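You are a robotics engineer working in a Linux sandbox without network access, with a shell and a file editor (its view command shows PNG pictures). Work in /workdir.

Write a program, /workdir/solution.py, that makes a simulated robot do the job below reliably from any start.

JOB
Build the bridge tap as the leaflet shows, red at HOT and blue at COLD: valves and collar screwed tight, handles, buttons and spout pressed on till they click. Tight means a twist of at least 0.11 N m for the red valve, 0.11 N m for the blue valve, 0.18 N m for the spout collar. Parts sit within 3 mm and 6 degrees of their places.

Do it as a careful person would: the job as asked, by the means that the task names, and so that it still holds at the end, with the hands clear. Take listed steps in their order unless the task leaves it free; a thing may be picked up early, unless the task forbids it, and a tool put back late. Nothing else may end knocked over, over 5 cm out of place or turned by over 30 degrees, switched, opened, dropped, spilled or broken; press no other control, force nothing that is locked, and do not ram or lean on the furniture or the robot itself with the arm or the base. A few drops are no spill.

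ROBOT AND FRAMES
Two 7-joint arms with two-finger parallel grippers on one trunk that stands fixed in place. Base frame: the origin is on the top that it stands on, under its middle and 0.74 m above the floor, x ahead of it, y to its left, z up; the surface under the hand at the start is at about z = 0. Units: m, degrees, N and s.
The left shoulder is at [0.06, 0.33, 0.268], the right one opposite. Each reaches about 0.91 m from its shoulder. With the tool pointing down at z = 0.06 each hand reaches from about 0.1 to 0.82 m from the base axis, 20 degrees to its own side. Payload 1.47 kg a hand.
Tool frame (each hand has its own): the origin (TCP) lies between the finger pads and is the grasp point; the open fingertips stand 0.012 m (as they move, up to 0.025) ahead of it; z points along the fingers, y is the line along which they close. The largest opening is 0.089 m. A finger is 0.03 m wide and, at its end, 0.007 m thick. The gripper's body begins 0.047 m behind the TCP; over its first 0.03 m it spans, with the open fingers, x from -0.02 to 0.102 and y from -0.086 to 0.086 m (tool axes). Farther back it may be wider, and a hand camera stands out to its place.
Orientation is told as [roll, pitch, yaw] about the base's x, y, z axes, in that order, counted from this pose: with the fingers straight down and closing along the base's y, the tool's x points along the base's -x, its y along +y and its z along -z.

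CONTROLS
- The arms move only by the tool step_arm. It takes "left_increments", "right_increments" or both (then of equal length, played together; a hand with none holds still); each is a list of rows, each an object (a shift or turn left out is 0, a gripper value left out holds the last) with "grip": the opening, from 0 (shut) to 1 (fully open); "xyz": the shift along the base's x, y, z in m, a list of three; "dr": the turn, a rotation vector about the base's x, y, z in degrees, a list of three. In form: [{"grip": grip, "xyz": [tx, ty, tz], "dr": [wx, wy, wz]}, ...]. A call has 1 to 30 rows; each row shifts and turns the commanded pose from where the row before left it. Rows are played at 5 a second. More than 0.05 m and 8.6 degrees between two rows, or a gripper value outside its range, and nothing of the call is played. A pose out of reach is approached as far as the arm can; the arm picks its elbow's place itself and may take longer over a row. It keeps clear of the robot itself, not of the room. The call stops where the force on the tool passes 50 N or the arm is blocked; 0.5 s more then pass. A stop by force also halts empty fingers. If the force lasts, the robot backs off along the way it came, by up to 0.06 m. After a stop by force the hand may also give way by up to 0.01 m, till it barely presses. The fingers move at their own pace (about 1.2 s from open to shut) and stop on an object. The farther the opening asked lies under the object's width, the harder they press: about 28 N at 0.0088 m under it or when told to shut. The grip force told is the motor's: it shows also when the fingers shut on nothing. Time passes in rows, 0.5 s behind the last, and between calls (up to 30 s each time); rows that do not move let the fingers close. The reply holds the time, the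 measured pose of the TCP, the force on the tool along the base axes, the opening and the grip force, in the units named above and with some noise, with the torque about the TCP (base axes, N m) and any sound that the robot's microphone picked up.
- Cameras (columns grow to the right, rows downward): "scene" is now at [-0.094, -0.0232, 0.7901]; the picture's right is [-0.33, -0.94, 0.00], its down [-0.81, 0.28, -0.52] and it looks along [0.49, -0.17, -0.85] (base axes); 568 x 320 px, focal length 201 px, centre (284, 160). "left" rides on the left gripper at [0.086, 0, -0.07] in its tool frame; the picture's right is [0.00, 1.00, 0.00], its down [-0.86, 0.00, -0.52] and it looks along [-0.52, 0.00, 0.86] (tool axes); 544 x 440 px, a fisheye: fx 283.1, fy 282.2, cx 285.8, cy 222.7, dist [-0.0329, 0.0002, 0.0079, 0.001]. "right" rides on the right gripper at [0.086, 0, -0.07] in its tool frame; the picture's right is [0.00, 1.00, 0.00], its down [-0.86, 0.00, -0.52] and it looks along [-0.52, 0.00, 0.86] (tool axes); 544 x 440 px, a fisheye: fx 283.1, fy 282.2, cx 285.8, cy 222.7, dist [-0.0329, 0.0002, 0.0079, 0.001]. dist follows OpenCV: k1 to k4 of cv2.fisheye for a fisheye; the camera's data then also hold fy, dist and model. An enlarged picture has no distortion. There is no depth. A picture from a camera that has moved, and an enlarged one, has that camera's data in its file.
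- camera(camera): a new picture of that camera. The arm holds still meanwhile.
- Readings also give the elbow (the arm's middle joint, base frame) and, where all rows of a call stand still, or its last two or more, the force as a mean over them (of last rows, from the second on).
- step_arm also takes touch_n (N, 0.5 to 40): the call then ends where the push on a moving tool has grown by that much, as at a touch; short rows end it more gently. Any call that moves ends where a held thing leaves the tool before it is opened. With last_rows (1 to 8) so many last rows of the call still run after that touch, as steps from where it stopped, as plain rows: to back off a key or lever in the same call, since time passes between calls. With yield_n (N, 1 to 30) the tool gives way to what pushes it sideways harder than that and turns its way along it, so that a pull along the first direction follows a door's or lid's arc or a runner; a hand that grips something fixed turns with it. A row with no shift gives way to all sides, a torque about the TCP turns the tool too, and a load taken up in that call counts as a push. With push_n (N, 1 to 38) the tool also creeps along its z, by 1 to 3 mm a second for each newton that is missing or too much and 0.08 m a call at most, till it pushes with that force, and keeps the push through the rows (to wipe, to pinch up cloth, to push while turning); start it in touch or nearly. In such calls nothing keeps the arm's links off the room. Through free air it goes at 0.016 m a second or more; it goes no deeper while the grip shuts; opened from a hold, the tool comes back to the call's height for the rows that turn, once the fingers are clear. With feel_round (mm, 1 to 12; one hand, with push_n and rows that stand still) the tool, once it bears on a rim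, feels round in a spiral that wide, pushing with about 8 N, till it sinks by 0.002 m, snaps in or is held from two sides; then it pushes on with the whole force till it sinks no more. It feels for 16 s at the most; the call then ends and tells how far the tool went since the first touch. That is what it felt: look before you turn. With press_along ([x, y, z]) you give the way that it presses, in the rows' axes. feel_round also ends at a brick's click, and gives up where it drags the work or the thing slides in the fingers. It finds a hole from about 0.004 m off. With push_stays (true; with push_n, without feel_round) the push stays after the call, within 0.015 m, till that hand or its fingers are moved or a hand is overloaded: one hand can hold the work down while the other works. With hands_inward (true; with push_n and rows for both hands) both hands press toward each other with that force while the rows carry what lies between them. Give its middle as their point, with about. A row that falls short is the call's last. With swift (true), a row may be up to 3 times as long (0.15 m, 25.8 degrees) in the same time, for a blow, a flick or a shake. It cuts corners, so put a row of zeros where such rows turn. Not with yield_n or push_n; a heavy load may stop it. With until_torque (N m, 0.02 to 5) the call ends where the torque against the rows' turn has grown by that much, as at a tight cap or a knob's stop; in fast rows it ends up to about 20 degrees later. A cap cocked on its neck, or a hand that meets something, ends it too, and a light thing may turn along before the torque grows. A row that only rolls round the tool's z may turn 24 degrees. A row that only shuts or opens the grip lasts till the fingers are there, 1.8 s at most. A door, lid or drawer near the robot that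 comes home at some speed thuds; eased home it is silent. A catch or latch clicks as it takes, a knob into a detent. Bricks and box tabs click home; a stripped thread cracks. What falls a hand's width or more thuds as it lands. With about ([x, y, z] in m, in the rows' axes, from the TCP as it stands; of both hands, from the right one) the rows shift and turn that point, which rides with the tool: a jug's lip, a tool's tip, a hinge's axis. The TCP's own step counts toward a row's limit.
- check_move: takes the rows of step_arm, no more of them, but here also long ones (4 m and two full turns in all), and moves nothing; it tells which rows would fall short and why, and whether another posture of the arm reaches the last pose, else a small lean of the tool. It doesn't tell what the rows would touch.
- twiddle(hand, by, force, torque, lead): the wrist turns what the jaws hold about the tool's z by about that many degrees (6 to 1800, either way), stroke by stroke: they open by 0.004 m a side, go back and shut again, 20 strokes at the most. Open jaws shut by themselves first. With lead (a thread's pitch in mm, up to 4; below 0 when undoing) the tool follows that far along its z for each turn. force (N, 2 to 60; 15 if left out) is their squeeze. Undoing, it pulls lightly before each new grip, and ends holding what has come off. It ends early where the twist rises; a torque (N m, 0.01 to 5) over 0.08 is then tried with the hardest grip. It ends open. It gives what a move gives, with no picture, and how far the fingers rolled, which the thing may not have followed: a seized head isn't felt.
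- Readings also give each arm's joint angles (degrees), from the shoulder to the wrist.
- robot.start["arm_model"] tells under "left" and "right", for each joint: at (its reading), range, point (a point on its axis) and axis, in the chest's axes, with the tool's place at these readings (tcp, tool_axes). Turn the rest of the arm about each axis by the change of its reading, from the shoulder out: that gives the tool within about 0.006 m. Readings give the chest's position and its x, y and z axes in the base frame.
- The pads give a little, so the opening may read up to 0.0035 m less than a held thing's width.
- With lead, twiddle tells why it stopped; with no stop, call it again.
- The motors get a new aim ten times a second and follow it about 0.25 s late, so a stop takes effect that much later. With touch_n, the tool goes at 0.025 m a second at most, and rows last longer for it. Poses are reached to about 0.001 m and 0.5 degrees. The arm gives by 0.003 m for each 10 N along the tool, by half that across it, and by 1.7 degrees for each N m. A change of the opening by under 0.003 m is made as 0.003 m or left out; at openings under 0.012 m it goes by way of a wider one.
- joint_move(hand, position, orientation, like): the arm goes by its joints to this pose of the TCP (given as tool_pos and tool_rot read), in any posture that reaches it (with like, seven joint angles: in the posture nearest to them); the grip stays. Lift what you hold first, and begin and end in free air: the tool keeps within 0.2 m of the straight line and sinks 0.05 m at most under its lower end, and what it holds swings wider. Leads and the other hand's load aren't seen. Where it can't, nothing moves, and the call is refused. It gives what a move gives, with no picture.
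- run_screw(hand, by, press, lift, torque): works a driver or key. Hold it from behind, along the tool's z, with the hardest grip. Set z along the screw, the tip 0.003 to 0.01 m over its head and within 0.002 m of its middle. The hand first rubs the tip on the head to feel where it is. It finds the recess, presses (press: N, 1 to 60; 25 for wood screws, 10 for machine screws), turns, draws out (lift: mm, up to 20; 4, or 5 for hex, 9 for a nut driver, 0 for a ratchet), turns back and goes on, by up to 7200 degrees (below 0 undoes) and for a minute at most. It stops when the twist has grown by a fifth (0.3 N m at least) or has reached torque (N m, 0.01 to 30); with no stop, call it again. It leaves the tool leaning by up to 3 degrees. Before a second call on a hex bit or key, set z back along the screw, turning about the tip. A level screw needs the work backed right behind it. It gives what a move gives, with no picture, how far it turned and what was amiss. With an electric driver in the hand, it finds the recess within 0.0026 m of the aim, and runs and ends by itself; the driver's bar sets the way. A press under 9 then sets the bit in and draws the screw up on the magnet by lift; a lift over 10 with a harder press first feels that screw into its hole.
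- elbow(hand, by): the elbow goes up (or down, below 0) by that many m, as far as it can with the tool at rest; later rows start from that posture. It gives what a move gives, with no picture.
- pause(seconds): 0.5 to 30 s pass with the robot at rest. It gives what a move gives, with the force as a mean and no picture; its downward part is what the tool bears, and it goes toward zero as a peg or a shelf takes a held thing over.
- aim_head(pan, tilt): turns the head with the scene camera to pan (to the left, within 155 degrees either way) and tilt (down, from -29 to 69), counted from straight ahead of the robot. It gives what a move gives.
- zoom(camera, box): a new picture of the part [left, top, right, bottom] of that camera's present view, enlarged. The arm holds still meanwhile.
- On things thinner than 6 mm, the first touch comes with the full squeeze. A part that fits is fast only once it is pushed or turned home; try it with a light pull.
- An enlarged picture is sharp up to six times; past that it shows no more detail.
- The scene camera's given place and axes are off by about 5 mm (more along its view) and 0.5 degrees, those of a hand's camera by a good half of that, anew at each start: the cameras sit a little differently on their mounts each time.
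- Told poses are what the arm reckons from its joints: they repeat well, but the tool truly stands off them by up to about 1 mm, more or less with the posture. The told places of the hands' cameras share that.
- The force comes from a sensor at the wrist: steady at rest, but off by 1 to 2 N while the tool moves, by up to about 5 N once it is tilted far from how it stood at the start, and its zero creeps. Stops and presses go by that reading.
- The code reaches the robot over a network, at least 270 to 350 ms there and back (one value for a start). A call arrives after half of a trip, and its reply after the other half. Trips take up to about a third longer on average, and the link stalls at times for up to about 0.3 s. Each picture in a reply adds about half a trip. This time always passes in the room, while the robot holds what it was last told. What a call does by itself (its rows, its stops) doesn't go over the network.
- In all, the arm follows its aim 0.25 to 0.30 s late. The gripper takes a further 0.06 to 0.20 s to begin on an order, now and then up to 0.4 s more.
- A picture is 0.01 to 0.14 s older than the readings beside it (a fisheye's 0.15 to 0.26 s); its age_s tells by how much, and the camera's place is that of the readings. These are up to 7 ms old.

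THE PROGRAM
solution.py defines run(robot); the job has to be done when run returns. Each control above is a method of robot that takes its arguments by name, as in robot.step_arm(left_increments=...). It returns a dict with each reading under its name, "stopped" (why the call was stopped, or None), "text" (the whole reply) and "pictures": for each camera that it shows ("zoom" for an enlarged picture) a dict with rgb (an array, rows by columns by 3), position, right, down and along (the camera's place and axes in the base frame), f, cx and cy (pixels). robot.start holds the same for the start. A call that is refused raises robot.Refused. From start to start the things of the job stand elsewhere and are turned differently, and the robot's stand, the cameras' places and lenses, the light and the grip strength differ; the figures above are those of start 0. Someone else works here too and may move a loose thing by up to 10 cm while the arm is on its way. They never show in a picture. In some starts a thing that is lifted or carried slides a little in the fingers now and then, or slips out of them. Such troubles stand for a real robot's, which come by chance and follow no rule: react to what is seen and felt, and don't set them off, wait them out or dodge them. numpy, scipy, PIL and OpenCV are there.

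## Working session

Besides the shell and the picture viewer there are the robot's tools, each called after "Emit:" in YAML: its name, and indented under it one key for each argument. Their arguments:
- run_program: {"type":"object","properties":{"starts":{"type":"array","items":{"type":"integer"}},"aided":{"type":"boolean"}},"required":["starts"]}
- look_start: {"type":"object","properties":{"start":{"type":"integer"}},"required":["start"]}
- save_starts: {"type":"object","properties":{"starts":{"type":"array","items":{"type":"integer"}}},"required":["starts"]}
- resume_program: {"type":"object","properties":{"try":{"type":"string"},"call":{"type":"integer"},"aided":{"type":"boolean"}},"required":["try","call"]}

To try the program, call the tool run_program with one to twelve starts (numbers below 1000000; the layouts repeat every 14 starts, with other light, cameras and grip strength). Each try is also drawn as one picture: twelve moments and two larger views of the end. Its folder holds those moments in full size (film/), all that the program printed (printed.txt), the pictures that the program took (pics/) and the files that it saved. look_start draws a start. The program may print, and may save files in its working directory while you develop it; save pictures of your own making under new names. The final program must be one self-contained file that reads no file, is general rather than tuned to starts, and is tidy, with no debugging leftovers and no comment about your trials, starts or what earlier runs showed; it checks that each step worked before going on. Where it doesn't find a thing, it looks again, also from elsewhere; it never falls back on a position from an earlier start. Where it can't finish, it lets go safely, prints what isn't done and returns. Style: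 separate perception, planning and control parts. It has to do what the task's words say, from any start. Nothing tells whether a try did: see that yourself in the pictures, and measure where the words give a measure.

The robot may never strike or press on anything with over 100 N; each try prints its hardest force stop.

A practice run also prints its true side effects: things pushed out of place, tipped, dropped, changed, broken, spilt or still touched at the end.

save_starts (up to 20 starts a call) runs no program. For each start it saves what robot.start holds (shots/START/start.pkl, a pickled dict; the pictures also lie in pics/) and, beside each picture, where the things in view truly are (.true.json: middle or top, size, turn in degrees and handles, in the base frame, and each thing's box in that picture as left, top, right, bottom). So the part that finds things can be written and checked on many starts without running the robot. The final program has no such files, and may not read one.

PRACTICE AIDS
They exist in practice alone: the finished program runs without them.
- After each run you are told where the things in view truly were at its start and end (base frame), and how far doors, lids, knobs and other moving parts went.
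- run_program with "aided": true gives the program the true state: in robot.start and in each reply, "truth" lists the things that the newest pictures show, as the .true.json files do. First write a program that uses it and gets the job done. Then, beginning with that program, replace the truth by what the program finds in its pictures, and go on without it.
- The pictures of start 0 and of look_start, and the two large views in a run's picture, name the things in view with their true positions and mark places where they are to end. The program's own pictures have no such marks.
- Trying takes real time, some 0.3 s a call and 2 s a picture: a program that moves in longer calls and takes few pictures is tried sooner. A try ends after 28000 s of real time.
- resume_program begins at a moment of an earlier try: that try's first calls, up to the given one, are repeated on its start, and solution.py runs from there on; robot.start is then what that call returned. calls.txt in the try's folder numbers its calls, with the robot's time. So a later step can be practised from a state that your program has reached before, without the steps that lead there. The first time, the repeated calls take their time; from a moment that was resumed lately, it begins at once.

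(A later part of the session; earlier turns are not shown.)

```bash
cd /workdir && cat src/j_job.py
```

```text
# ======================================================================
# THE JOB
# ======================================================================

ATTEMPTS = 7
PLAY, LEAST_PLAY = 0.012, 0.007
CLEAR = 0.035
# Where a part is aimed, one try after another: mm off its seat along the line of sight and across it.
AIMS = ((0, 0), (0, 0), (-1.4, 0), (1.4, 0), (0, 1.2), (0, -1.2))


def matched(kind, T, model):
    """The pose model, turned about its axis as near to T as the look of a thing of this kind allows."""
    off = heading((model[:3, :3].T @ T[:3, :3])[:, 0])
    return model @ turned(UP, off - wrap(off, kind.period) if kind.period > 60 else off)


def from_above(T, height, gap):
    """The tool pointing down the axis of a thing at T, with its fingertips at a height above the foot."""
    return T @ pose(UP * (height + fingertip(gap)), TOOL_DOWN)


class Fitter:
    """Puts the parts on the tap.

    fast holds the seats whose parts have clicked or are tight, screwed how far each part was turned,
    and setbacks what has come of each way to fetch a part, so that another is tried.
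    """

    def __init__(self, crew):
        self.crew, self.world, self.hands = crew, crew.world, crew.hands
        self.fast, self.screwed, self.setbacks = set(), collections.Counter(), collections.Counter()

    def install(self, seat):
        """Does one step of the leaflet, and tries again where something goes wrong."""
        for attempt in range(ATTEMPTS):
            try:
                if attempt:
                    self.review(seat)
                if seat not in self.world.mounted:
                    self.bring(seat, attempt)
                if seat.pitch and seat not in self.fast:
                    self.screw(seat)
                if seat.clicks and seat not in self.fast:
                    self.press(seat)
                return
            except Trouble as trouble:
                last = trouble
                self.recover()
        raise last

    # ---- Fetching ----

    def bring(self, seat, attempt):
        """Fetches a part and sets it on its seat; one that cannot go there at once is first put down elsewhere."""
        for _ in range(6):
            thing = self.crew.locate(seat.kind, attempt)
            hand, transfer, direct = self.choose(thing, seat)
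            self.setbacks[seat, hand, direct] += 0.7
            self.crew.send(hand, transfer.posture, transfer.gap)
            seen = self.found_again(hand, thing, transfer)
            if seen is None:
                self.crew.wonder_about(thing.middle)
                continue
            self.pick(hand, seen, transfer)
            if direct:
                return self.insert(hand, seat, transfer)
            self.put_down(hand, transfer.goals, transfer.gap)
            self.setbacks.update({(seat, either, False): 2 for either in self.hands})
        raise Trouble(f"the {seat.kind.name} could not be picked up")

    def spots(self, avoid):
        world, feet = self.world, np.array([np.zeros(3)] + [hand.arm.shoulder * (1, 1, 0) for hand in self.hands])
        obstacles = Obstacles(blocks_of(world.things) + [(pose(foot), (0, 0, 0.3), 0.13) for foot in feet])
        return free_spots(world.table, obstacles, world.tap.place[:3, 3], feet, avoid * (1, 1, 0))

    def goals(self, seat):
        return alike(seat.kind, self.world.seat_pose(seat, seat.carried - OVERSHOOT))

    def transfers(self, thing, holds, goal_sets, rise, fine):
        """The ways in which the hands can take a thing to the first set of goals that is within their reach."""
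        for goals in goal_sets:
            found = [(hand, plan_transfer(self.crew.space(hand, hold.width + (LEAST_PLAY if fine else PLAY)),
                                          hand.joints, thing, hold, goals, rise, fine))
                     for hand, hold in itertools.product(self.hands, holds)]
            if any(transfer.hold for _, transfer in found):
                return found
        return []

    def choose(self, thing, seat):
        """The hand and the transfer for a thing, and whether it takes it to its seat or to a free spot."""
        kind, best, least = thing.kind, None, np.inf
        for fine, direct in itertools.product((False, True), (True, False)):
            extra = {hand: 1.5 * fine + 2.2 * (not direct) + self.setbacks[seat, hand, direct] for hand in self.hands}
            if least < min(extra.values()) + 1.3:
                continue
            if direct:
                found = self.transfers(thing, kind.holds[:1], [self.goals(seat)], seat.mouth + CLEAR - seat.carried, fine)
            else:
                found = self.transfers(thing, kind.holds, put_downs(kind, self.spots(thing.middle)), HOVER, fine)
            for hand, transfer in found:
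                if transfer.cost + extra[hand] < least:
                    best, least = (hand, transfer, direct), transfer.cost + extra[hand]
        if best is None:
            raise Trouble(f"the {kind.name} cannot be reached")
        return best

    def found_again(self, hand, thing, transfer):
        """A thing as the hand above it sees it; None if it has been moved or is no longer free to take."""
        view = hand.look(thing.middle, max(0.07, thing.kind.shape.radius))
        for seen in self.world.update(view):
            if (seen.kind is thing.kind and np.linalg.norm(seen.middle - thing.middle) < 0.012
                    and angle(seen.place[:3, 2], thing.place[:3, 2]) < 15):
                seen.place = matched(seen.kind, thing.place, seen.place)
                room = self.crew.space(hand, transfer.gap).hand_clearance((seen.place @ transfer.grasp)[None])[0]
                return seen if room > -0.0012 else None
        return None

    def pick(self, hand, thing, transfer):
        """Takes a thing up."""
        tool, hold = thing.place @ transfer.grasp, transfer.hold
        hand.glide(backed(tool))
        hand.creep(tool)
        hand.grip(0)
        if not hold.fits(hand.gap):
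            hand.grip(transfer.gap)
            raise Trouble(f"the {thing.kind.name} did not come between the fingers as it should")
        self.world.forget(thing)
        place = inverse(hand.tool) @ thing.place
        place[1, 3] -= apply(place, hold.line.mean(0))[1] if hold is not BY_PIPE else apply(place, hold.line[0])[1]
        hand.load = Thing(thing.kind, place)
        way = thing.place[:3, 2] if thing.place[2, 2] > 0.8 else UP
        hand.glide(shifted(hand.target, way * HOVER), 0.012)
        self.look_at_load(hand)

    def look_at_load(self, hand, view=None):
        """Finds how a part sits in the fingers now."""
        held = hand.held
        view = view or hand.look(apply(held.place, UP * 0.02) if held.kind is SPOUT else held.middle, 0.045)
        tool = view.screens[0][1]
        thing, share = in_fingers(view, Thing(held.kind, tool @ hand.load.place), tool)
        if share > 0.4:
            hand.load = Thing(held.kind, inverse(tool) @ thing.place)

    # ---- Setting down ----

    def carry(self, hand, goals, rise, gap):
        """Takes a held part to above one of the goals, and gives that goal."""
        goal, posture, _ = plan_placing(self.crew.space(hand, gap), hand.joints, inverse(hand.load.place), goals, rise)
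        if goal is None:
            raise Trouble(f"the {hand.load.kind.name} cannot be set down as it is held")
        self.crew.send(hand, posture)
        return goal

    def release(self, hand, gap):
        """Opens the fingers and withdraws them; gives the thing as it was let go."""
        hand.relieve()
        thing, hand.load = hand.held, None
        hand.grip(gap)
        hand.creep(backed(hand.target, 0.025))
        hand.glide(backed(hand.target, 0.025))
        return thing

    def put_down(self, hand, goals, gap):
        goal = self.carry(hand, goals, HOVER, gap)
        self.look_at_load(hand)
        tool = goal @ inverse(hand.load.place)
        hand.glide(raised(tool, 0.02))
        hand.glide(raised(tool, -0.002), 0.003, touch_n=3)
        thing = self.release(hand, gap)
        self.world.loose.append(Thing(thing.kind, thing.place, 1.0))
        if thing.place[2, 2] < 0.95:
            self.world.fallen.add(thing.kind)

    def aim(self, hand, seat, offset):
        """Lines a held part up just above its seat, or an offset from there; gives how much higher the seat seems."""
        for _ in range(4):
            mouth = self.world.seat_pose(seat, seat.mouth)[:3, 3]
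            view = hand.look((hand.held.place[:3, 3] + mouth) / 2 + UP * 0.006, 0.055)
            self.look_at_load(hand, view)
            rise, share = self.world.align(view, seat, [hand.held.screen])
            if share <= 0.4:
                raise Trouble("the tap was not made out")
            goal = matched(seat.kind, hand.held.place, self.world.seat_pose(seat, seat.mouth + rise + 0.012))
            goal = shifted(goal, spin(UP, heading(mouth - view.eye)) @ np.r_[offset, 0] * MM)
            step = difference(goal, hand.held.place)
            hand.glide(goal @ inverse(hand.load.place), 0.01)
            if np.linalg.norm(step[:3]) < 0.003 and np.linalg.norm(step[3:]) < np.radians(3):
                break
        return rise

    def insert(self, hand, seat, transfer):
        """Sets a held part on its seat, and presses it home if it clicks and is held firmly enough."""
        self.carry(hand, transfer.goals, seat.mouth + CLEAR - seat.carried, transfer.gap)
        hand.creep(raised(hand.target, -0.012))
        for offset in AIMS:
            rise = self.aim(hand, seat, offset)
            zero, height = hand.force, hand.target[2, 3]
            if hand.lower(hand.held.place[2, 3] - rise - seat.carried):
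                break
            hand.relieve()
            hand.glide(raised(hand.target, height - hand.target[2, 3]), 0.005)
        else:
            raise Trouble(f"the {seat.name} did not go in")
        if seat.clicks and transfer.hold.firm and hand.press(zero):
            self.fast.add(seat)
        self.release(hand, transfer.gap)
        self.check(hand, seat)

    # ---- Checking ----

    def see(self, hand, seat):
        """The part on a seat as a hand sees it from where it is, or None, and how much higher the seat seems.

        A part that sits right counts as mounted from then on.
        """
        world = self.world
        height = seat.home if seat in self.fast else max(seat.home, seat.rest - self.screwed[seat] / 360 * seat.pitch)
        world.mounted.pop(seat, None)
        place = world.seat_pose(seat, height)
        view = hand.look(apply(place, UP * 0.015), 0.06)
        rise, _ = world.align(view, seat, [(seat.kind.shape, place)])
        thing, support = world.on_seat(view, seat, rise)
        if support < 0.33:
            thing = Thing(seat.kind, place) if seat in self.fast else None
        if thing and seat.home - 0.003 < thing.place[2, 3] < height + 0.003 and angle(thing.place[:3, 2], UP) < 6:
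            world.mounted[seat] = Thing(seat.kind, matched(seat.kind, thing.place, world.seat_pose(seat, height)))
        return thing, rise

    def check(self, hand, seat):
        """Makes sure that a part sits right; gives how much higher its seat seems to the hand."""
        thing, rise = self.see(hand, seat)
        if seat not in self.world.mounted:
            raise Trouble(f"the {seat.name} " + ("does not sit right" if thing else "is not on its seat"))
        return rise

    def visit(self, seat, tools, gap):
        """Takes the hand that does it best to above one of these tool poses; gives it and the pose."""
        plans = [(hand, *self.crew.space(hand, gap).postures([[raised(T, HOVER), T] for T in tools], hand.joints))
                 for hand in self.hands]
        hand, postures, costs = min(plans, key=lambda plan: plan[2].min())
        if not np.isfinite(costs).any():
            raise Trouble(f"the place of the {seat.name} cannot be reached")
        self.crew.send(hand, postures[costs.argmin()], gap)
        return hand, tools[costs.argmin()]

    def review(self, seat):
        """After trouble: looks at a seat anew, and lifts a part that is askew there and sets it in again."""
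        place, first = self.world.seat_pose(seat, seat.mouth), self.crew.rng.uniform(0, 360)
        top = seat.kind.shape.cloud[:, 2].max()
        tools = [from_above(place @ turned(UP, first + turn), top + 0.005, 0) for turn in (0, 120, 240)]
        thing, _ = self.see(self.visit(seat, tools, 0.05)[0], seat)
        if seat in self.world.mounted:
            return
        if thing is None:
            self.screwed[seat] = 0
            self.world.fallen.add(seat.kind)
        elif seat in self.fast or self.screwed[seat] > 180:
            self.world.mounted[seat] = thing
        else:
            self.world.loose.append(Thing(seat.kind, thing.place, 1.0))
            thing = self.world.loose[-1]
            try:
                hand, transfer, direct = self.choose(thing, seat)
                self.crew.send(hand, transfer.posture, transfer.gap)
                self.pick(hand, thing, transfer)
            finally:
                self.world.forget(thing)
            if direct:
                self.insert(hand, seat, transfer)
            else:
                self.put_down(hand, transfer.goals, transfer.gap)

    # ---- Fastening ----

    def screw(self, seat):
        """Screws a part tight, stroke by stroke."""
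        hold, gap = seat.kind.holds[0], seat.kind.holds[0].width + 0.009
        height, step = (0.0225, 60) if seat.kind.period else (0.01, 20)

        def grips(rise):
            place = raised(self.world.mounted[seat].place, rise)
            return np.array([from_above(place @ turned(UP, turn), height, hold.least) for turn in range(0, 360, step)])

        plans = [(hand, *plan_strokes(self.crew.space(hand, gap), hand.joints, grips(0))) for hand in self.hands]
        hand, _, posture, stroke = min(plans, key=lambda plan: plan[1])
        if posture is None:
            raise Trouble(f"the {seat.name} cannot be reached for turning")
        self.crew.send(hand, posture, gap)
        options = grips(self.check(hand, seat))
        grip = options[(options[:, :3, 0] @ hand.tool[:3, 0]).argmax()]
        if not seat.kind.period:
            grip = pose(grip[:3, 3], axes_from(-UP, hand.tool[:3, 0]))
        hand.glide(raised(grip, 0.035))
        hand.creep(grip)
        while seat not in self.fast:
            went = self.stroke(hand, seat, stroke)
            hand.grip(gap)
            if seat not in self.fast:
                hand.turn(-went, 0, 24)
        hand.glide(raised(hand.target, HOVER), 0.01)
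        self.check(hand, seat)

    def stroke(self, hand, seat, stroke):
        """Grips a part and turns it through a stroke or till it is tight: briskly at first, by feel near the end."""
        zero, went = hand.reading("moment")[2], 0.0
        thread, before = (seat.rest - seat.home) / seat.pitch * 360, self.screwed[seat]
        if before > thread + 400:
            self.screwed[seat] = 0
            raise Trouble(f"the {seat.name} does not get tight")
        hand.grip(0)
        if not seat.kind.holds[0].fits(hand.gap):
            raise Trouble(f"the {seat.name} was not gripped as it should be")
        twist, easy = 0.0, 4
        while went < stroke - 2.5 and seat not in self.fast:
            free = min(stroke, thread - 60 - before) - went
            if free > 15 and easy >= 4:
                went, easy = went + hand.turn(free, seat.pitch, 20, until_torque=0.1), 0
            else:
                step = 5 if twist < 0.05 else 3 if twist < seat.tight else 1.2
                went += hand.turn(min(stroke - went, step), seat.pitch, 20)
                twist = hand.reading("moment")[2] - zero
                easy = easy + 1 if twist < 0.05 else 0
            self.screwed[seat] = before + went
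            if twist > 2.4 * seat.tight:
                self.fast.add(seat)
        return went

    def press(self, seat):
        """Presses a part home with the shut fingertips."""
        thing = self.world.mounted[seat]
        top = thing.kind.shape.cloud[:, 2].max()
        at = thing.place @ pose((0.05 if seat.kind is SPOUT else 0, 0, 0))
        hand, tool = self.visit(seat, [from_above(at @ turned(UP, turn), top + 0.003, 0) for turn in range(0, 360, 30)], 0)
        rise, zero = self.check(hand, seat), hand.force
        tool = shifted(tool, self.world.mounted[seat].place[:3, 3] - thing.place[:3, 3] + UP * rise)
        hand.glide(raised(tool, 0.005))
        hand.glide(raised(tool, -0.008), 0.003, touch_n=4)
        if hand.press(zero):
            self.fast.add(seat)
        hand.glide(raised(tool, HOVER))
        self.check(hand, seat)
        if seat not in self.fast:
            raise Trouble(f"the {seat.name} did not click")

    # ---- Getting out of trouble ----

    def recover(self):
        """Gets the hands free and clear of things, and sets down what they still hold."""
        for hand in self.hands:
            for _ in range(3):
                with contextlib.suppress(Trouble):
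                    self.free(hand)
                    break

    def free(self, hand):
        load, hand.load = hand.load, None
        hand.play([{}] * 5)
        if load and hand.empty:
            self.world.fallen.add(load.kind)
            self.crew.wonder_about(hand.tool[:3, 3])
        elif load:
            hand.load = load
        elif hand.reading("grasp_force") > 5 and not hand.empty:
            hand.grip(hand.gap + LEAST_PLAY)
        if self.crew.space(hand, hand.gap).hand_clearance(hand.tool[None])[0] < 0.02:
            hand.glide(raised(hand.tool, HOVER) if hand.load else backed(hand.tool), 0.005, touch_n=15)
        if hand.load:
            self.look_at_load(hand)
            goals = np.vstack(list(put_downs(load.kind, self.spots(np.zeros(3))))[:2])
            self.put_down(hand, goals, hand.gap + PLAY)


def run(robot):
    todo, fitter = list(SEATS), None
    try:
        fitter = Fitter(Crew(robot))
        fitter.crew.survey()
        while todo:
            fitter.install(todo[0])
            todo.pop(0)
        print("The tap is built.")
    except Trouble as trouble:
        print(f"Stopped because {trouble}. Not done: {', '.join(seat.name for seat in todo)}.")
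    for hand in fitter.hands if fitter else ():
        with contextlib.suppress(Trouble):
            fitter.crew.park(hand)
```

```bash
cd /workdir && cat src/c_vision.py; cat exp/debug.py; cat lg.sh; cat mk.sh
```

```text
# ======================================================================
# PERCEPTION
# ======================================================================

# Each colour as a stretch between two pairs of colour ratios, counted from the table's, and its width.
HUES = {"table": ((0, 0), (0.1, 0.07), 0.08), "copper": ((0.12, -0.015), (0.72, 0.215), 0.09),
        "wood": ((0.22, 0.11), (0.42, 0.2), 0.065), "brass": ((0.15, 0.13), (0.4, 0.36), 0.12),
        "red": ((0.75, 0), (1.7, 0.13), 0.17), "blue": ((-0.15, -0.24), (-0.8, -0.52), 0.17),
        "white": ((0.02, -0.08), (0.16, 0), 0.08), "paper": ((0.1, -0.04), (0.24, 0.06), 0.075)}


class View:
    """A picture without distortion, with its camera's pose (x right, y down, z along).

    body holds spheres that covered the robot when it was taken, screens the shapes and poses
    of the fingers in front of the camera, and ground the tone that the table has for this camera.
    """

    def __init__(self, picture, camera, body=np.zeros((0, 4)), screens=(), ground=None):
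        self.rgb, self.camera, self.body, self.screens = picture["rgb"], camera, body, tuple(screens)
        self.f, self.centre = picture["f"], np.array([picture["cx"], picture["cy"]]) - 0.5
        self.size, self.ground, self.slopes = np.array(self.rgb.shape[1::-1]), ground, {}
        self.mast = [(MAST, np.eye(4))] if len(body) else []

    @property
    def eye(self):
        return self.camera[:3, 3]

    def tones(self):
        """Brightness and two colour ratios, on a log scale so that shade matters little."""
        log = cv2.GaussianBlur(np.log(self.rgb.astype(np.float32) + 24), (0, 0), 0.8)
        r, g, b = np.moveaxis(log, 2, 0)
        return np.dstack([(r + g + b) / 3 * 0.6, (r - g) * 1.3, (g - b) * 0.7]).astype(np.float32)

    def likeness(self):
        """For each pixel and each of the colours, how much it looks like it: 0 to 1."""
        light, ratios = self.tones[..., 0] - self.ground[0], self.tones[..., 1:] - self.ground[1:]
        maps = {"dark": np.clip(-(light + 0.45) / 0.15, 0, 1)}
        for colour, (start, end, width) in HUES.items():
            off, run = ratios - np.float32(start), np.float32(end) - np.float32(start)
            off -= np.clip(off @ run / (run @ run), 0, 1)[..., None] * run
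            maps[colour] = 1 / (1 + ((off[..., 0] ** 2 + off[..., 1] ** 2) / width ** 2) ** 2)
        around = cv2.medianBlur(np.uint8(np.clip(light * 100 + 128, 0, 255)), 2 * min(int(0.035 * self.f / self.eye[2]), 120) + 1)
        bright = np.clip((light - (around.astype(np.float32) - 128) / 100 - 0.03) / 0.07, 0, 1)
        maps["table"] = np.maximum(maps["table"] * (1 - 0.8 * bright), 0.5 * maps["dark"])
        for metal in ("copper", "brass"):
            maps[metal] = np.maximum(maps[metal], 0.9 * bright * maps["white"])
        maps["paper"] = np.maximum(maps["paper"], 0.6 * (1 - maps["table"]))
        maps["white"] = np.maximum(maps["white"] * (0.6 + 0.4 * bright) * (1 - maps["dark"]), 0.9 * maps["table"])
        return np.dstack([maps[colour] for colour in COLOURS]).astype(np.float32)

    def slope(self, blur):
        """The change of the tones along columns and rows over a distance of so many pixels."""
        blur = float(max(1, round(blur)))
        if blur not in self.slopes:
            soft = cv2.GaussianBlur(self.tones, (0, 0), blur)
            self.slopes[blur] = np.stack(np.gradient(soft, axis=(1, 0)), 2) * 2.5 * blur
        return self.slopes[blur]

    def blind(self):
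        """Where the robot's arms and its mast are in the picture."""
        pixels = np.stack(np.meshgrid(*(np.arange(1.5, n, 4) for n in self.size)), -1)
        mask = blocked(self.eye, self.eye + 3 * self.rays(pixels), self.body + (0, 0, 0, 0.003)).astype(np.uint8)
        mask = cv2.resize(mask, tuple(self.size), interpolation=cv2.INTER_NEAREST)
        return silhouette(self, MAST, np.eye(4), mask) > 0

    def sees(self, pixels):
        """Which pixels are in the picture and not on the robot."""
        return self.shows(pixels) & ~self.read(self.blind, pixels)

    def commonest_tone(self, pixels):
        tones = self.read(self.tones, pixels[::1 + len(pixels) // 1000])
        alike = cdist(tones * (0.1, 1, 1), tones * (0.1, 1, 1)) < 0.05
        return np.median(tones[alike[alike.sum(1).argmax()]], axis=0)

    def project(self, points):
        p = (np.asarray(points) - self.eye) @ self.camera[:3, :3]
        return self.centre + self.f * p[..., :2] / np.maximum(p[..., 2:], 0.005)

    def rays(self, pixels):
        xy = (np.asarray(pixels, float) - self.centre) / self.f
        return unit(np.concatenate([xy, np.ones_like(xy[..., :1])], -1) @ self.camera[:3, :3].T)

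    def on_level(self, pixels, z):
        """Where these pixels lie if they are at this height."""
        rays = self.rays(pixels)
        return self.eye + rays * (z - self.eye[2]) / np.minimum(rays[..., 2:], -1e-3)

    def shows(self, pixels):
        column, row = pixels[..., 0], pixels[..., 1]
        return (column > 2) & (row > 2) & (column < self.size[0] - 3) & (row < self.size[1] - 3)

    def scale(self, point):
        """Pixels for each metre at this point."""
        return self.f / max((point - self.eye) @ self.camera[:3, 2], 0.02)

    def read(self, image, pixels):
        """The values of an image at the nearest pixels."""
        whole = np.clip(pixels + 0.5, 0, self.size - 1).astype(int)
        return image[whole[..., 1], whole[..., 0]]

    def sample(self, image, pixels):
        """The values of an image between pixels."""
        pixels = pixels.astype(np.float32)
        return cv2.remap(image, pixels[..., 0], pixels[..., 1], cv2.INTER_LINEAR,
                         borderMode=cv2.BORDER_REPLICATE)


def blocked(eye, points, spheres):
    """Which points one of the spheres hides from an eye."""
    spheres = spheres[np.linalg.norm(spheres[:, :3] - eye, axis=1) > spheres[:, 3] + 0.012]
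    towards, radii, sight = np.float32(spheres[:, :3] - eye), np.float32(spheres[:, 3]), np.float32(points - eye)
    along = np.float32(unit(sight)) @ towards.T
    nearest = np.clip(along, 0, np.linalg.norm(sight, axis=-1, keepdims=True))
    return ((towards ** 2).sum(1) + nearest * (nearest - 2 * along) < radii ** 2).any(-1)


def stitched(views):
    """One view made of several that were taken from one place, with their exposures evened out."""
    first = views[0]
    corners = np.vstack([first.project(view.eye + view.rays([(3, 3), view.size - 4])) for view in views])
    low = np.sort(corners, 0)[len(corners) // 4 - 1]
    size = tuple((np.sort(corners, 0)[-len(corners) // 4] - low).astype(int))
    whole, filled = np.zeros(size[::-1] + (3,), np.float32), np.zeros(size[::-1], bool)
    for view in views:
        ratio = first.f / view.f
        warp = np.c_[np.eye(2) * ratio, first.centre - low - ratio * view.centre]
        part = cv2.warpAffine(view.rgb.astype(np.float32) + 1, warp, size, borderValue=(np.nan,) * 3)
        here = np.isfinite(part).all(2)
        if (here & filled).any():
            part *= np.median(whole[here & filled] / part[here & filled], axis=0)
        whole[here & ~filled] = part[here & ~filled]
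        filled |= here
    cx, cy = first.centre - low + 0.5
    return View({"rgb": whole, "f": first.f, "cx": cx, "cy": cy}, first.camera, first.body, first.screens, first.ground)


def silhouette(view, shape, T, canvas=None, colour=None):
    """Marks the pixels that a shape covers, or its pieces of one colour."""
    canvas = np.zeros(view.rgb.shape[:2], np.uint8) if canvas is None else canvas
    for lump in (apply(T, lump) for lump, its in shape.lumps if colour in (None, its)):
        depth = (lump - view.eye) @ view.camera[:3, 2] - 0.01
        ahead = depth > 0
        if not ahead.any() or np.linalg.norm(lump.mean(0) - view.eye) < np.ptp(lump, axis=0).min() / 2:
            continue
        share = (depth[ahead, None] / (depth[ahead, None] - depth[~ahead]))[..., None]
        cuts = lump[ahead, None] * (1 - share) + lump[~ahead] * share
        corners = view.project(np.vstack([lump[ahead], cuts.reshape(-1, 3)]))
        cv2.fillConvexPoly(canvas, cv2.convexHull((corners * 8).astype(np.int32)), 1, shift=3)
    return canvas


def unhidden(view, points, screens):
    """Which points the view shows, with neither the robot nor one of these shapes before them."""
    index = np.flatnonzero(view.shows(view.project(points)))
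    index = index[~blocked(view.eye, points[index], view.body)]
    for shape, place in (*screens, *view.screens, *view.mast):
        into = inverse(place)
        index = index[~shape.hides(apply(into, points[index]), apply(into, view.eye))]
    return index


class Trace:
    """The edges that a shape at a pose makes in a view, kept in a frame that can then be moved."""

    def __init__(self, view, shape, T, screens=(), frame=None, most=300):
        sight = apply(inverse(T), view.eye) - shape.points
        left, right = (shape.left * sight).sum(1) > 0, (shape.right * sight).sum(1) > 0
        index = np.flatnonzero((left != right) | (shape.sharp & left))
        index = index[view.shows(view.project(apply(T, shape.points[index])))]
        index = index[::1 + len(index) // (2 * most)]
        index = index[unhidden(view, apply(T, shape.points[index]), ((shape, T), *screens))]
        local = np.eye(4) if frame is None else inverse(frame) @ T
        self.view, self.scale = view, view.scale(apply(T, shape.middle))
        self.points, self.tangents = apply(local, shape.points[index]), shape.tangents[index] @ local[:3, :3].T

    def __len__(self):
        return len(self.points)

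    def keep(self, chosen):
        self.points, self.tangents = self.points[chosen], self.tangents[chosen]
        return self

    def pixels(self, T):
        return self.view.project(apply(T, self.points))

    def drawn(self, T):
        """The pixels of the edges and their normals there, for one pose of the frame or for many."""
        pixels = self.pixels(T)
        along = unit(self.view.project(apply(T, self.points + self.tangents * 1e-4)) - pixels)
        return pixels, along[..., ::-1] * (-1, 1)

    def support(self, T, blur):
        """How well the picture's edges, blurred by a length, bear out each point: 0 to 1."""
        pixels, normals = self.drawn(T)
        slope = self.view.read(self.view.slope(blur * self.scale), pixels)
        across = (slope[..., 0, :] * normals[..., :1] + slope[..., 1, :] * normals[..., 1:]) ** 2
        along = (slope[..., 0, :] * normals[..., 1:] - slope[..., 1, :] * normals[..., :1]) ** 2
        return across.sum(-1) / (across.sum(-1) + 4 * along.sum(-1) + 0.01)

    def nearest_edges(self, T, reach):
        """For each point the offset (pixels) of the likeliest edge within reach, and its weight."""
        pixels, normals = self.drawn(T)
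        offsets = np.arange(-np.ceil(reach) - 2, np.ceil(reach) + 3)
        line, along = pixels[:, None] + normals[:, None] * offsets[:, None], normals[:, None, ::-1] * (1, -1)
        tones = sum(self.view.sample(self.view.tones, line + along * s) for s in (-1.2, 0, 1.2)) / 3
        strength = np.linalg.norm(tones[:, 2:] - tones[:, :-2], axis=2)
        before, middle, after = strength[:, :-2], strength[:, 1:-1], strength[:, 2:]
        merit = np.where((middle >= before) & (middle > after), middle / (middle + 0.06), 0)
        best = (merit * np.exp(-0.7 * (offsets[2:-2] / reach) ** 2)).argmax(1)
        a, b, c, merit = (values[np.arange(len(best)), best] for values in (before, middle, after, merit))
        fraction = np.clip(0.5 * (a - c) / np.minimum(a - 2 * b + c, -1e-9), -0.5, 0.5)
        return offsets[2:-2][best] + fraction, np.where(b > 0.018, merit, 0)


def best_supported(traces, poses, blur, penalties=0.0):
    """The one of many poses at which the traces lie best on edges."""
    batches = np.array_split(np.asarray(poses), 1 + len(poses) // 500)
    sums = [sum(trace.support(batch, blur).sum(1) for trace in traces) for batch in batches]
    return poses[(np.concatenate(sums) - penalties).argmax()]


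def fit(traces, place, count, reaches):
    """Moves the traces' frame till they lie on edges; gives its pose and the share of points that do.

    place turns count numbers into a pose; each number is expected to stay within about 1.
    """
    traces, numbers, share = [trace for trace in traces if len(trace)], np.zeros(count), 0.0
    for reach in reaches if traces else ():
        T, rows = place(numbers), []
        moved = [place(numbers + step) for step in np.eye(count) * 0.01]
        for trace in traces:
            span = max(2.0, reach * trace.scale)
            pixels, normals = trace.drawn(T)
            slopes = ((trace.pixels(np.array(moved)) - pixels) * normals).sum(2).T / 0.01
            rows.append((*trace.nearest_edges(T, span), slopes, np.full(len(trace), span / 3)))
        offsets, merits, J, spread = (np.concatenate(column) for column in zip(*rows))
        step = np.zeros(count)
        for _ in range(6):
            weights = merits / (1 + ((offsets - J @ step) / spread) ** 2) ** 2 / (4 * spread) ** 2
            step = np.linalg.solve(J.T * weights @ J + np.eye(count), J.T * weights @ offsets - numbers)
        numbers = numbers + step
        share = float(np.mean((np.abs(offsets - J @ step) < 1.5 * spread) & (merits > 0.3)))
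    return place(numbers), share


def freed(T, shifts=(), turns=(), about=(0, 0, 0)):
    """A place function for fit: T may shift along vectors and turn by rotation vectors (degrees) about a point."""
    steps = np.array([np.r_[v, 0, 0, 0] for v in shifts] + [np.r_[0, 0, 0, np.radians(v)] for v in turns])
    pivot = pose(about)
    return (lambda numbers: nudged(T @ pivot, numbers @ steps) @ inverse(pivot)), len(steps)


def finger_trace(picture, mount, gap):
    """The outline of the fingertips against what is behind them, in the tool frame."""
    view, shape = View(picture, mount), fingers_shape(gap)
    trace = Trace(view, shape, np.eye(4), most=600)
    pixels, normals = trace.drawn(np.eye(4))
    covered = view.read(silhouette(view, shape, np.eye(4)), pixels[:, None] + normals[:, None] * [[-2.5], [2.5]])
    return trace.keep((covered[:, 0] != covered[:, 1]) & (trace.points[:, 2] > fingertip(gap) - 0.024))


def true_mount(mount, shots):
    """Where a camera truly sits on its hand, from pictures of the fingers and their openings."""
    traces, axes = [finger_trace(picture, mount, gap) for picture, gap in shots], mount[:3, :3].T
    shifts = np.array(list(itertools.product(range(-8, 9), range(-8, 9), range(-18, 19, 2)))) * MM @ axes
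    T = best_supported(traces, np.array([pose(shift) for shift in shifts]), 0.0006)
    T, share = fit(traces, *freed(T, axes * 0.004, axes * 0.25, mount[:3, 3]), (0.003, 0.002, 0.001, 0.0006, 0.0004))
    return inverse(T) @ mount, share


# ---- development logging (not part of the final program) ----
import pickle, time, builtins, traceback
np.set_printoptions(precision=4, suppress=True, linewidth=220)
_out = open('out.txt', 'w'); _D = dict(views=[], events=[], link=None, zooms=0)
def _log(*a): builtins.print('%6.1f' % (_D['link'].readings['t'] if _D['link'] else 0), *a, file=_out, flush=True)
def _mm(v): return '[' + ' '.join('%.1f' % (1000 * x) for x in np.ravel(v)) + ']'
def _step(a, b): d = difference(a, b); return _mm(d[:3]) + '[' + ' '.join('%.1f' % x for x in np.degrees(d[3:])) + ']'
def _pack(t): return (t.kind.name, t.place.copy(), t.trust)
def _state(w): return dict(table=(w.table.place, w.table.half), tap=w.tap and _pack(w.tap), leaflet=w.leaflet and _pack(w.leaflet), hot=w.hot, loose=[_pack(t) for t in w.loose], mounted={SEATS.index(s): _pack(t) for s, t in w.mounted.items()}, fallen=[k.name for k in w.fallen])
def _event(kind, **k): _D['events'].append(dict(kind=kind, t=_D['link'].readings['t'], **k))
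def _wrap(owner, name):
    def deco(f):
        old = getattr(owner, name) if owner else globals()[name]
        new = lambda *a, **k: f(old, *a, **k)
        setattr(owner, name, new) if owner else globals().__setitem__(name, new)
    return deco
_calls = open('moves.txt', 'w')
@_wrap(Link, 'call')
def _(old, s, name, **k):
    _D['link'] = s; _D['n'] = _D.get('n', 0) + 1
    try: r = old(s, name, **k)
    except Refusal as e: _log('REFUSED', str(e)[:200]); raise
    if name == 'zoom': _D['zooms'] += 1
    else:
        h = k.get('hand') or ('left' if 'left_increments' in k else 'right'); rows = k.get(h + '_increments')
        builtins.print(_D['n'], r['t'], name[:4], h[0], (len(rows), {a: np.round(b, 4).tolist() for a, b in rows[0].items()}) if rows else np.round(k.get('like', [])), {a: b for a, b in k.items() if a in ('touch_n', 'until_torque', 'feel_round', 'push_n')} or '', '|', r[h + '_tool_pos'], r[h + '_tool_rot'], 'lag', _step(next(x for x in s.hands if x.side == h).tool, next(x for x in s.hands if x.side == h).target), 'F', r[h + '_contact_force'], 'M', r[h + '_moment'], r[h + '_finger_gap'], r[h + '_grasp_force'], np.round(r[h + '_joint angles']), r.get('heard') or '', (r['stopped'] or '')[:150], file=_calls, flush=True)
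        if r.get('heard'): _log('   heard', r['heard'], 'F', r[h + '_contact_force'])
        if r['stopped'] and not any(w in r['stopped'] for w in ('as was asked', 'push on')): _log('   stopped', _D['n'], r['stopped'][:170])
    return r
@_wrap(Hand, 'zoom')
def _(old, s, *a):
    v = old(s, *a); v.id = _D['zooms']
    _D['views'].append(dict(id=v.id, f=v.f, cx=v.centre[0] + .5, cy=v.centre[1] + .5, camera=v.camera, body=v.body, tool=v.screens[0][1], gap=s.gap, hand=s.side, t=s.link.readings['t'])); return v
@_wrap(None, 'stitched')
def _(old, views): v = old(views); v.id = tuple(x.id for x in views); return v
@_wrap(None, 'true_mount')
def _(old, mount, shots): m, share = old(mount, shots); _log('mount', _step(m, mount), '%.2f' % share); return m, share
@_wrap(World, 'find_fixtures')
def _(old, w, views): old(w, views); _log('fixtures', w.tap and (_mm(w.tap.place[:2, 3]), round(heading(w.tap.place[:3, 0]), 1), w.hot), w.leaflet and _mm(w.leaflet.place[:2, 3]))
@_wrap(World, 'update')
def _(old, w, view):
    _event('update', view=view.id, world=_state(w)); t = time.process_time(); won = old(w, view)
    _log(' view', view.id, '%.1fs' % (time.process_time() - t), ', '.join('%s%s %.2f' % (t.kind.name.replace('index ', '').replace('swan neck ', ''), '' if usual(t) else '(fallen)', t.trust) for t in won), '| missing', [k.name for k in w.missing()] or ''); return won
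@_wrap(None, 'in_fingers')
def _(old, view, thing, tool):
    _event('held', view=view.id, thing=_pack(thing)); new, share = old(view, thing, tool)
    _log('  held', view.id, _step(inverse(tool) @ new.place, inverse(tool) @ thing.place), '%.2f' % share); return new, share
@_wrap(World, 'align')
def _(old, w, view, seat, screens=()):
    _event('align', view=view.id, world=_state(w), seat=SEATS.index(seat), screens=[p for _, p in screens]); a = w.seat_pose(seat, 0); rise, share = old(w, view, seat, screens)
    _log('  align', view.id, _mm((w.seat_pose(seat, 0) - a)[:2, 3]), '->', _mm(w.seat_pose(seat, 0)[:2, 3]), 'yaw %.2f rise %.1f share %.2f' % (heading(w.tap.place[:3, 0]), rise * 1000, share)); return rise, share
@_wrap(World, 'on_seat')
def _(old, w, view, seat, rise):
    _event('on_seat', view=view.id, world=_state(w), seat=SEATS.index(seat), rise=rise); t, s = old(w, view, seat, rise)
    _log('  on_seat', view.id, _step(t.place, w.seat_pose(seat, seat.home)), '%.2f' % s); return t, s
@_wrap(Fitter, 'install')
def _(old, f, seat): _D['world'] = f.world; _D['seat'] = seat; _log('=====', seat.name, 'call', _D['n']); return old(f, seat)
@_wrap(Fitter, 'choose')
def _(old, f, thing, seat):
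    t = time.process_time(); h, tr, d = old(f, thing, seat)
    _log(' plan', _mm(thing.middle), h.side, 'direct' if d else 'RELAY', 'cost %.1f gap %.1f lean %.0f/%.0f' % (tr.cost, tr.gap * 1000, angle((thing.place @ tr.grasp)[:3, 2], -UP), angle(tr.grasp[:3, 2], -UP)), '%.1fs' % (time.process_time() - t)); return h, tr, d
@_wrap(Fitter, 'found_again')
def _(old, f, h, thing, tr):
    seen = old(f, h, thing, tr); _log(' again', _step(seen.place, thing.place)) if seen else _log(' NOT THERE'); return seen
@_wrap(Fitter, 'pick')
def _(old, f, h, thing, tr): old(f, h, thing, tr); _log(' picked gap', h.gap, h.reading('grasp_force'))
@_wrap(Hand, 'lower')
def _(old, h, depth):
    z, a, n = h.force, h.held.place[:3, 3], _D['n']; ok = old(h, depth); b = h.held.place[:3, 3]; c = (h.tool @ h.mount)[:3, 3]
    _log(' lower' if ok else ' STUCK', h.side[0], 'steps', _D['n'] - n - 1, 'foot', _mm(b), 'off', _mm((b - _D['world'].seat_pose(_D['seat'], _D['seat'].carried)[:3, 3]) @ spin(UP, heading(b - c))), 'F', np.round((h.force - z) @ spin(UP, heading(b - c)), 1)); return ok
@_wrap(Hand, 'press')
def _(old, h, zero): ok = old(h, zero); _log(' pressed' if ok else ' NO CLICK', _mm(h.tool[:3, 3]), h.force); return ok
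@_wrap(Hand, 'swing')
def _(old, h, q):
    ok = old(h, q)
    if not ok: _log('STRAYED', h.side, np.round(q), np.round(h.joints))
    return ok
@_wrap(Space, 'route')
def _(old, s, a, b, rng):
    t = time.process_time(); way = old(s, a, b, rng); t = time.process_time() - t
    if way is None or t > 3: _log('NOWAY' if way is None else ' slow route', np.round(a), np.round(b), '%.1fs' % t, s.clearance(np.array([a, b])))
    return way
@_wrap(Fitter, 'stroke')
def _(old, f, h, seat, stroke):
    went = old(f, h, seat, stroke)
    if seat in f.fast: _log(' tight after %.0f' % f.screwed[seat], 'M', h.reading('moment'), 'F', h.force, h.gap, h.side)
    return went
@_wrap(Fitter, 'recover')
def _(old, f):
    import sys; e = sys.exc_info(); _log('TROUBLE', e[1], [x.name for x in traceback.extract_tb(e[2]) if x.name not in ('_', '<lambda>')], 'call', _D['n']); _D['troubles'] = _D.get('troubles', 0) + 1
    if _D['troubles'] > 8: raise SystemError('too many troubles')
    return old(f)
_run = run
def run(robot):
    try: _run(robot)
    except Exception: _log(traceback.format_exc()); builtins.print('CRASH', traceback.format_exc()[-300:])
    finally:
        _log('END troubles', _D.get('troubles', 0)); pickle.dump(dict(views=_D['views'], events=_D['events']), open('log.pkl', 'wb'))
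#!/bin/bash
# lg.sh run_start [pattern to keep] : compact log
grep -E "${2:-=====|TROUBLE|STUCK|lower|plan|NOT THERE|NO CLICK|tight|STRAYED|NOWAY|REFUSED|stopped|END|Error}" /workdir/runs/$1/out.txt | sed "s/  */ /g;s/'//g;s/, /,/g" | cut -c1-${W:-170}
#!/bin/bash
cd /workdir; cat src/*.py "$@" > solution.py; python3 -m pyflakes solution.py 2>/dev/null | grep -v "redefinition of unused '_'"; python3 -c "compile(open('solution.py').read(),'s','exec')"
```

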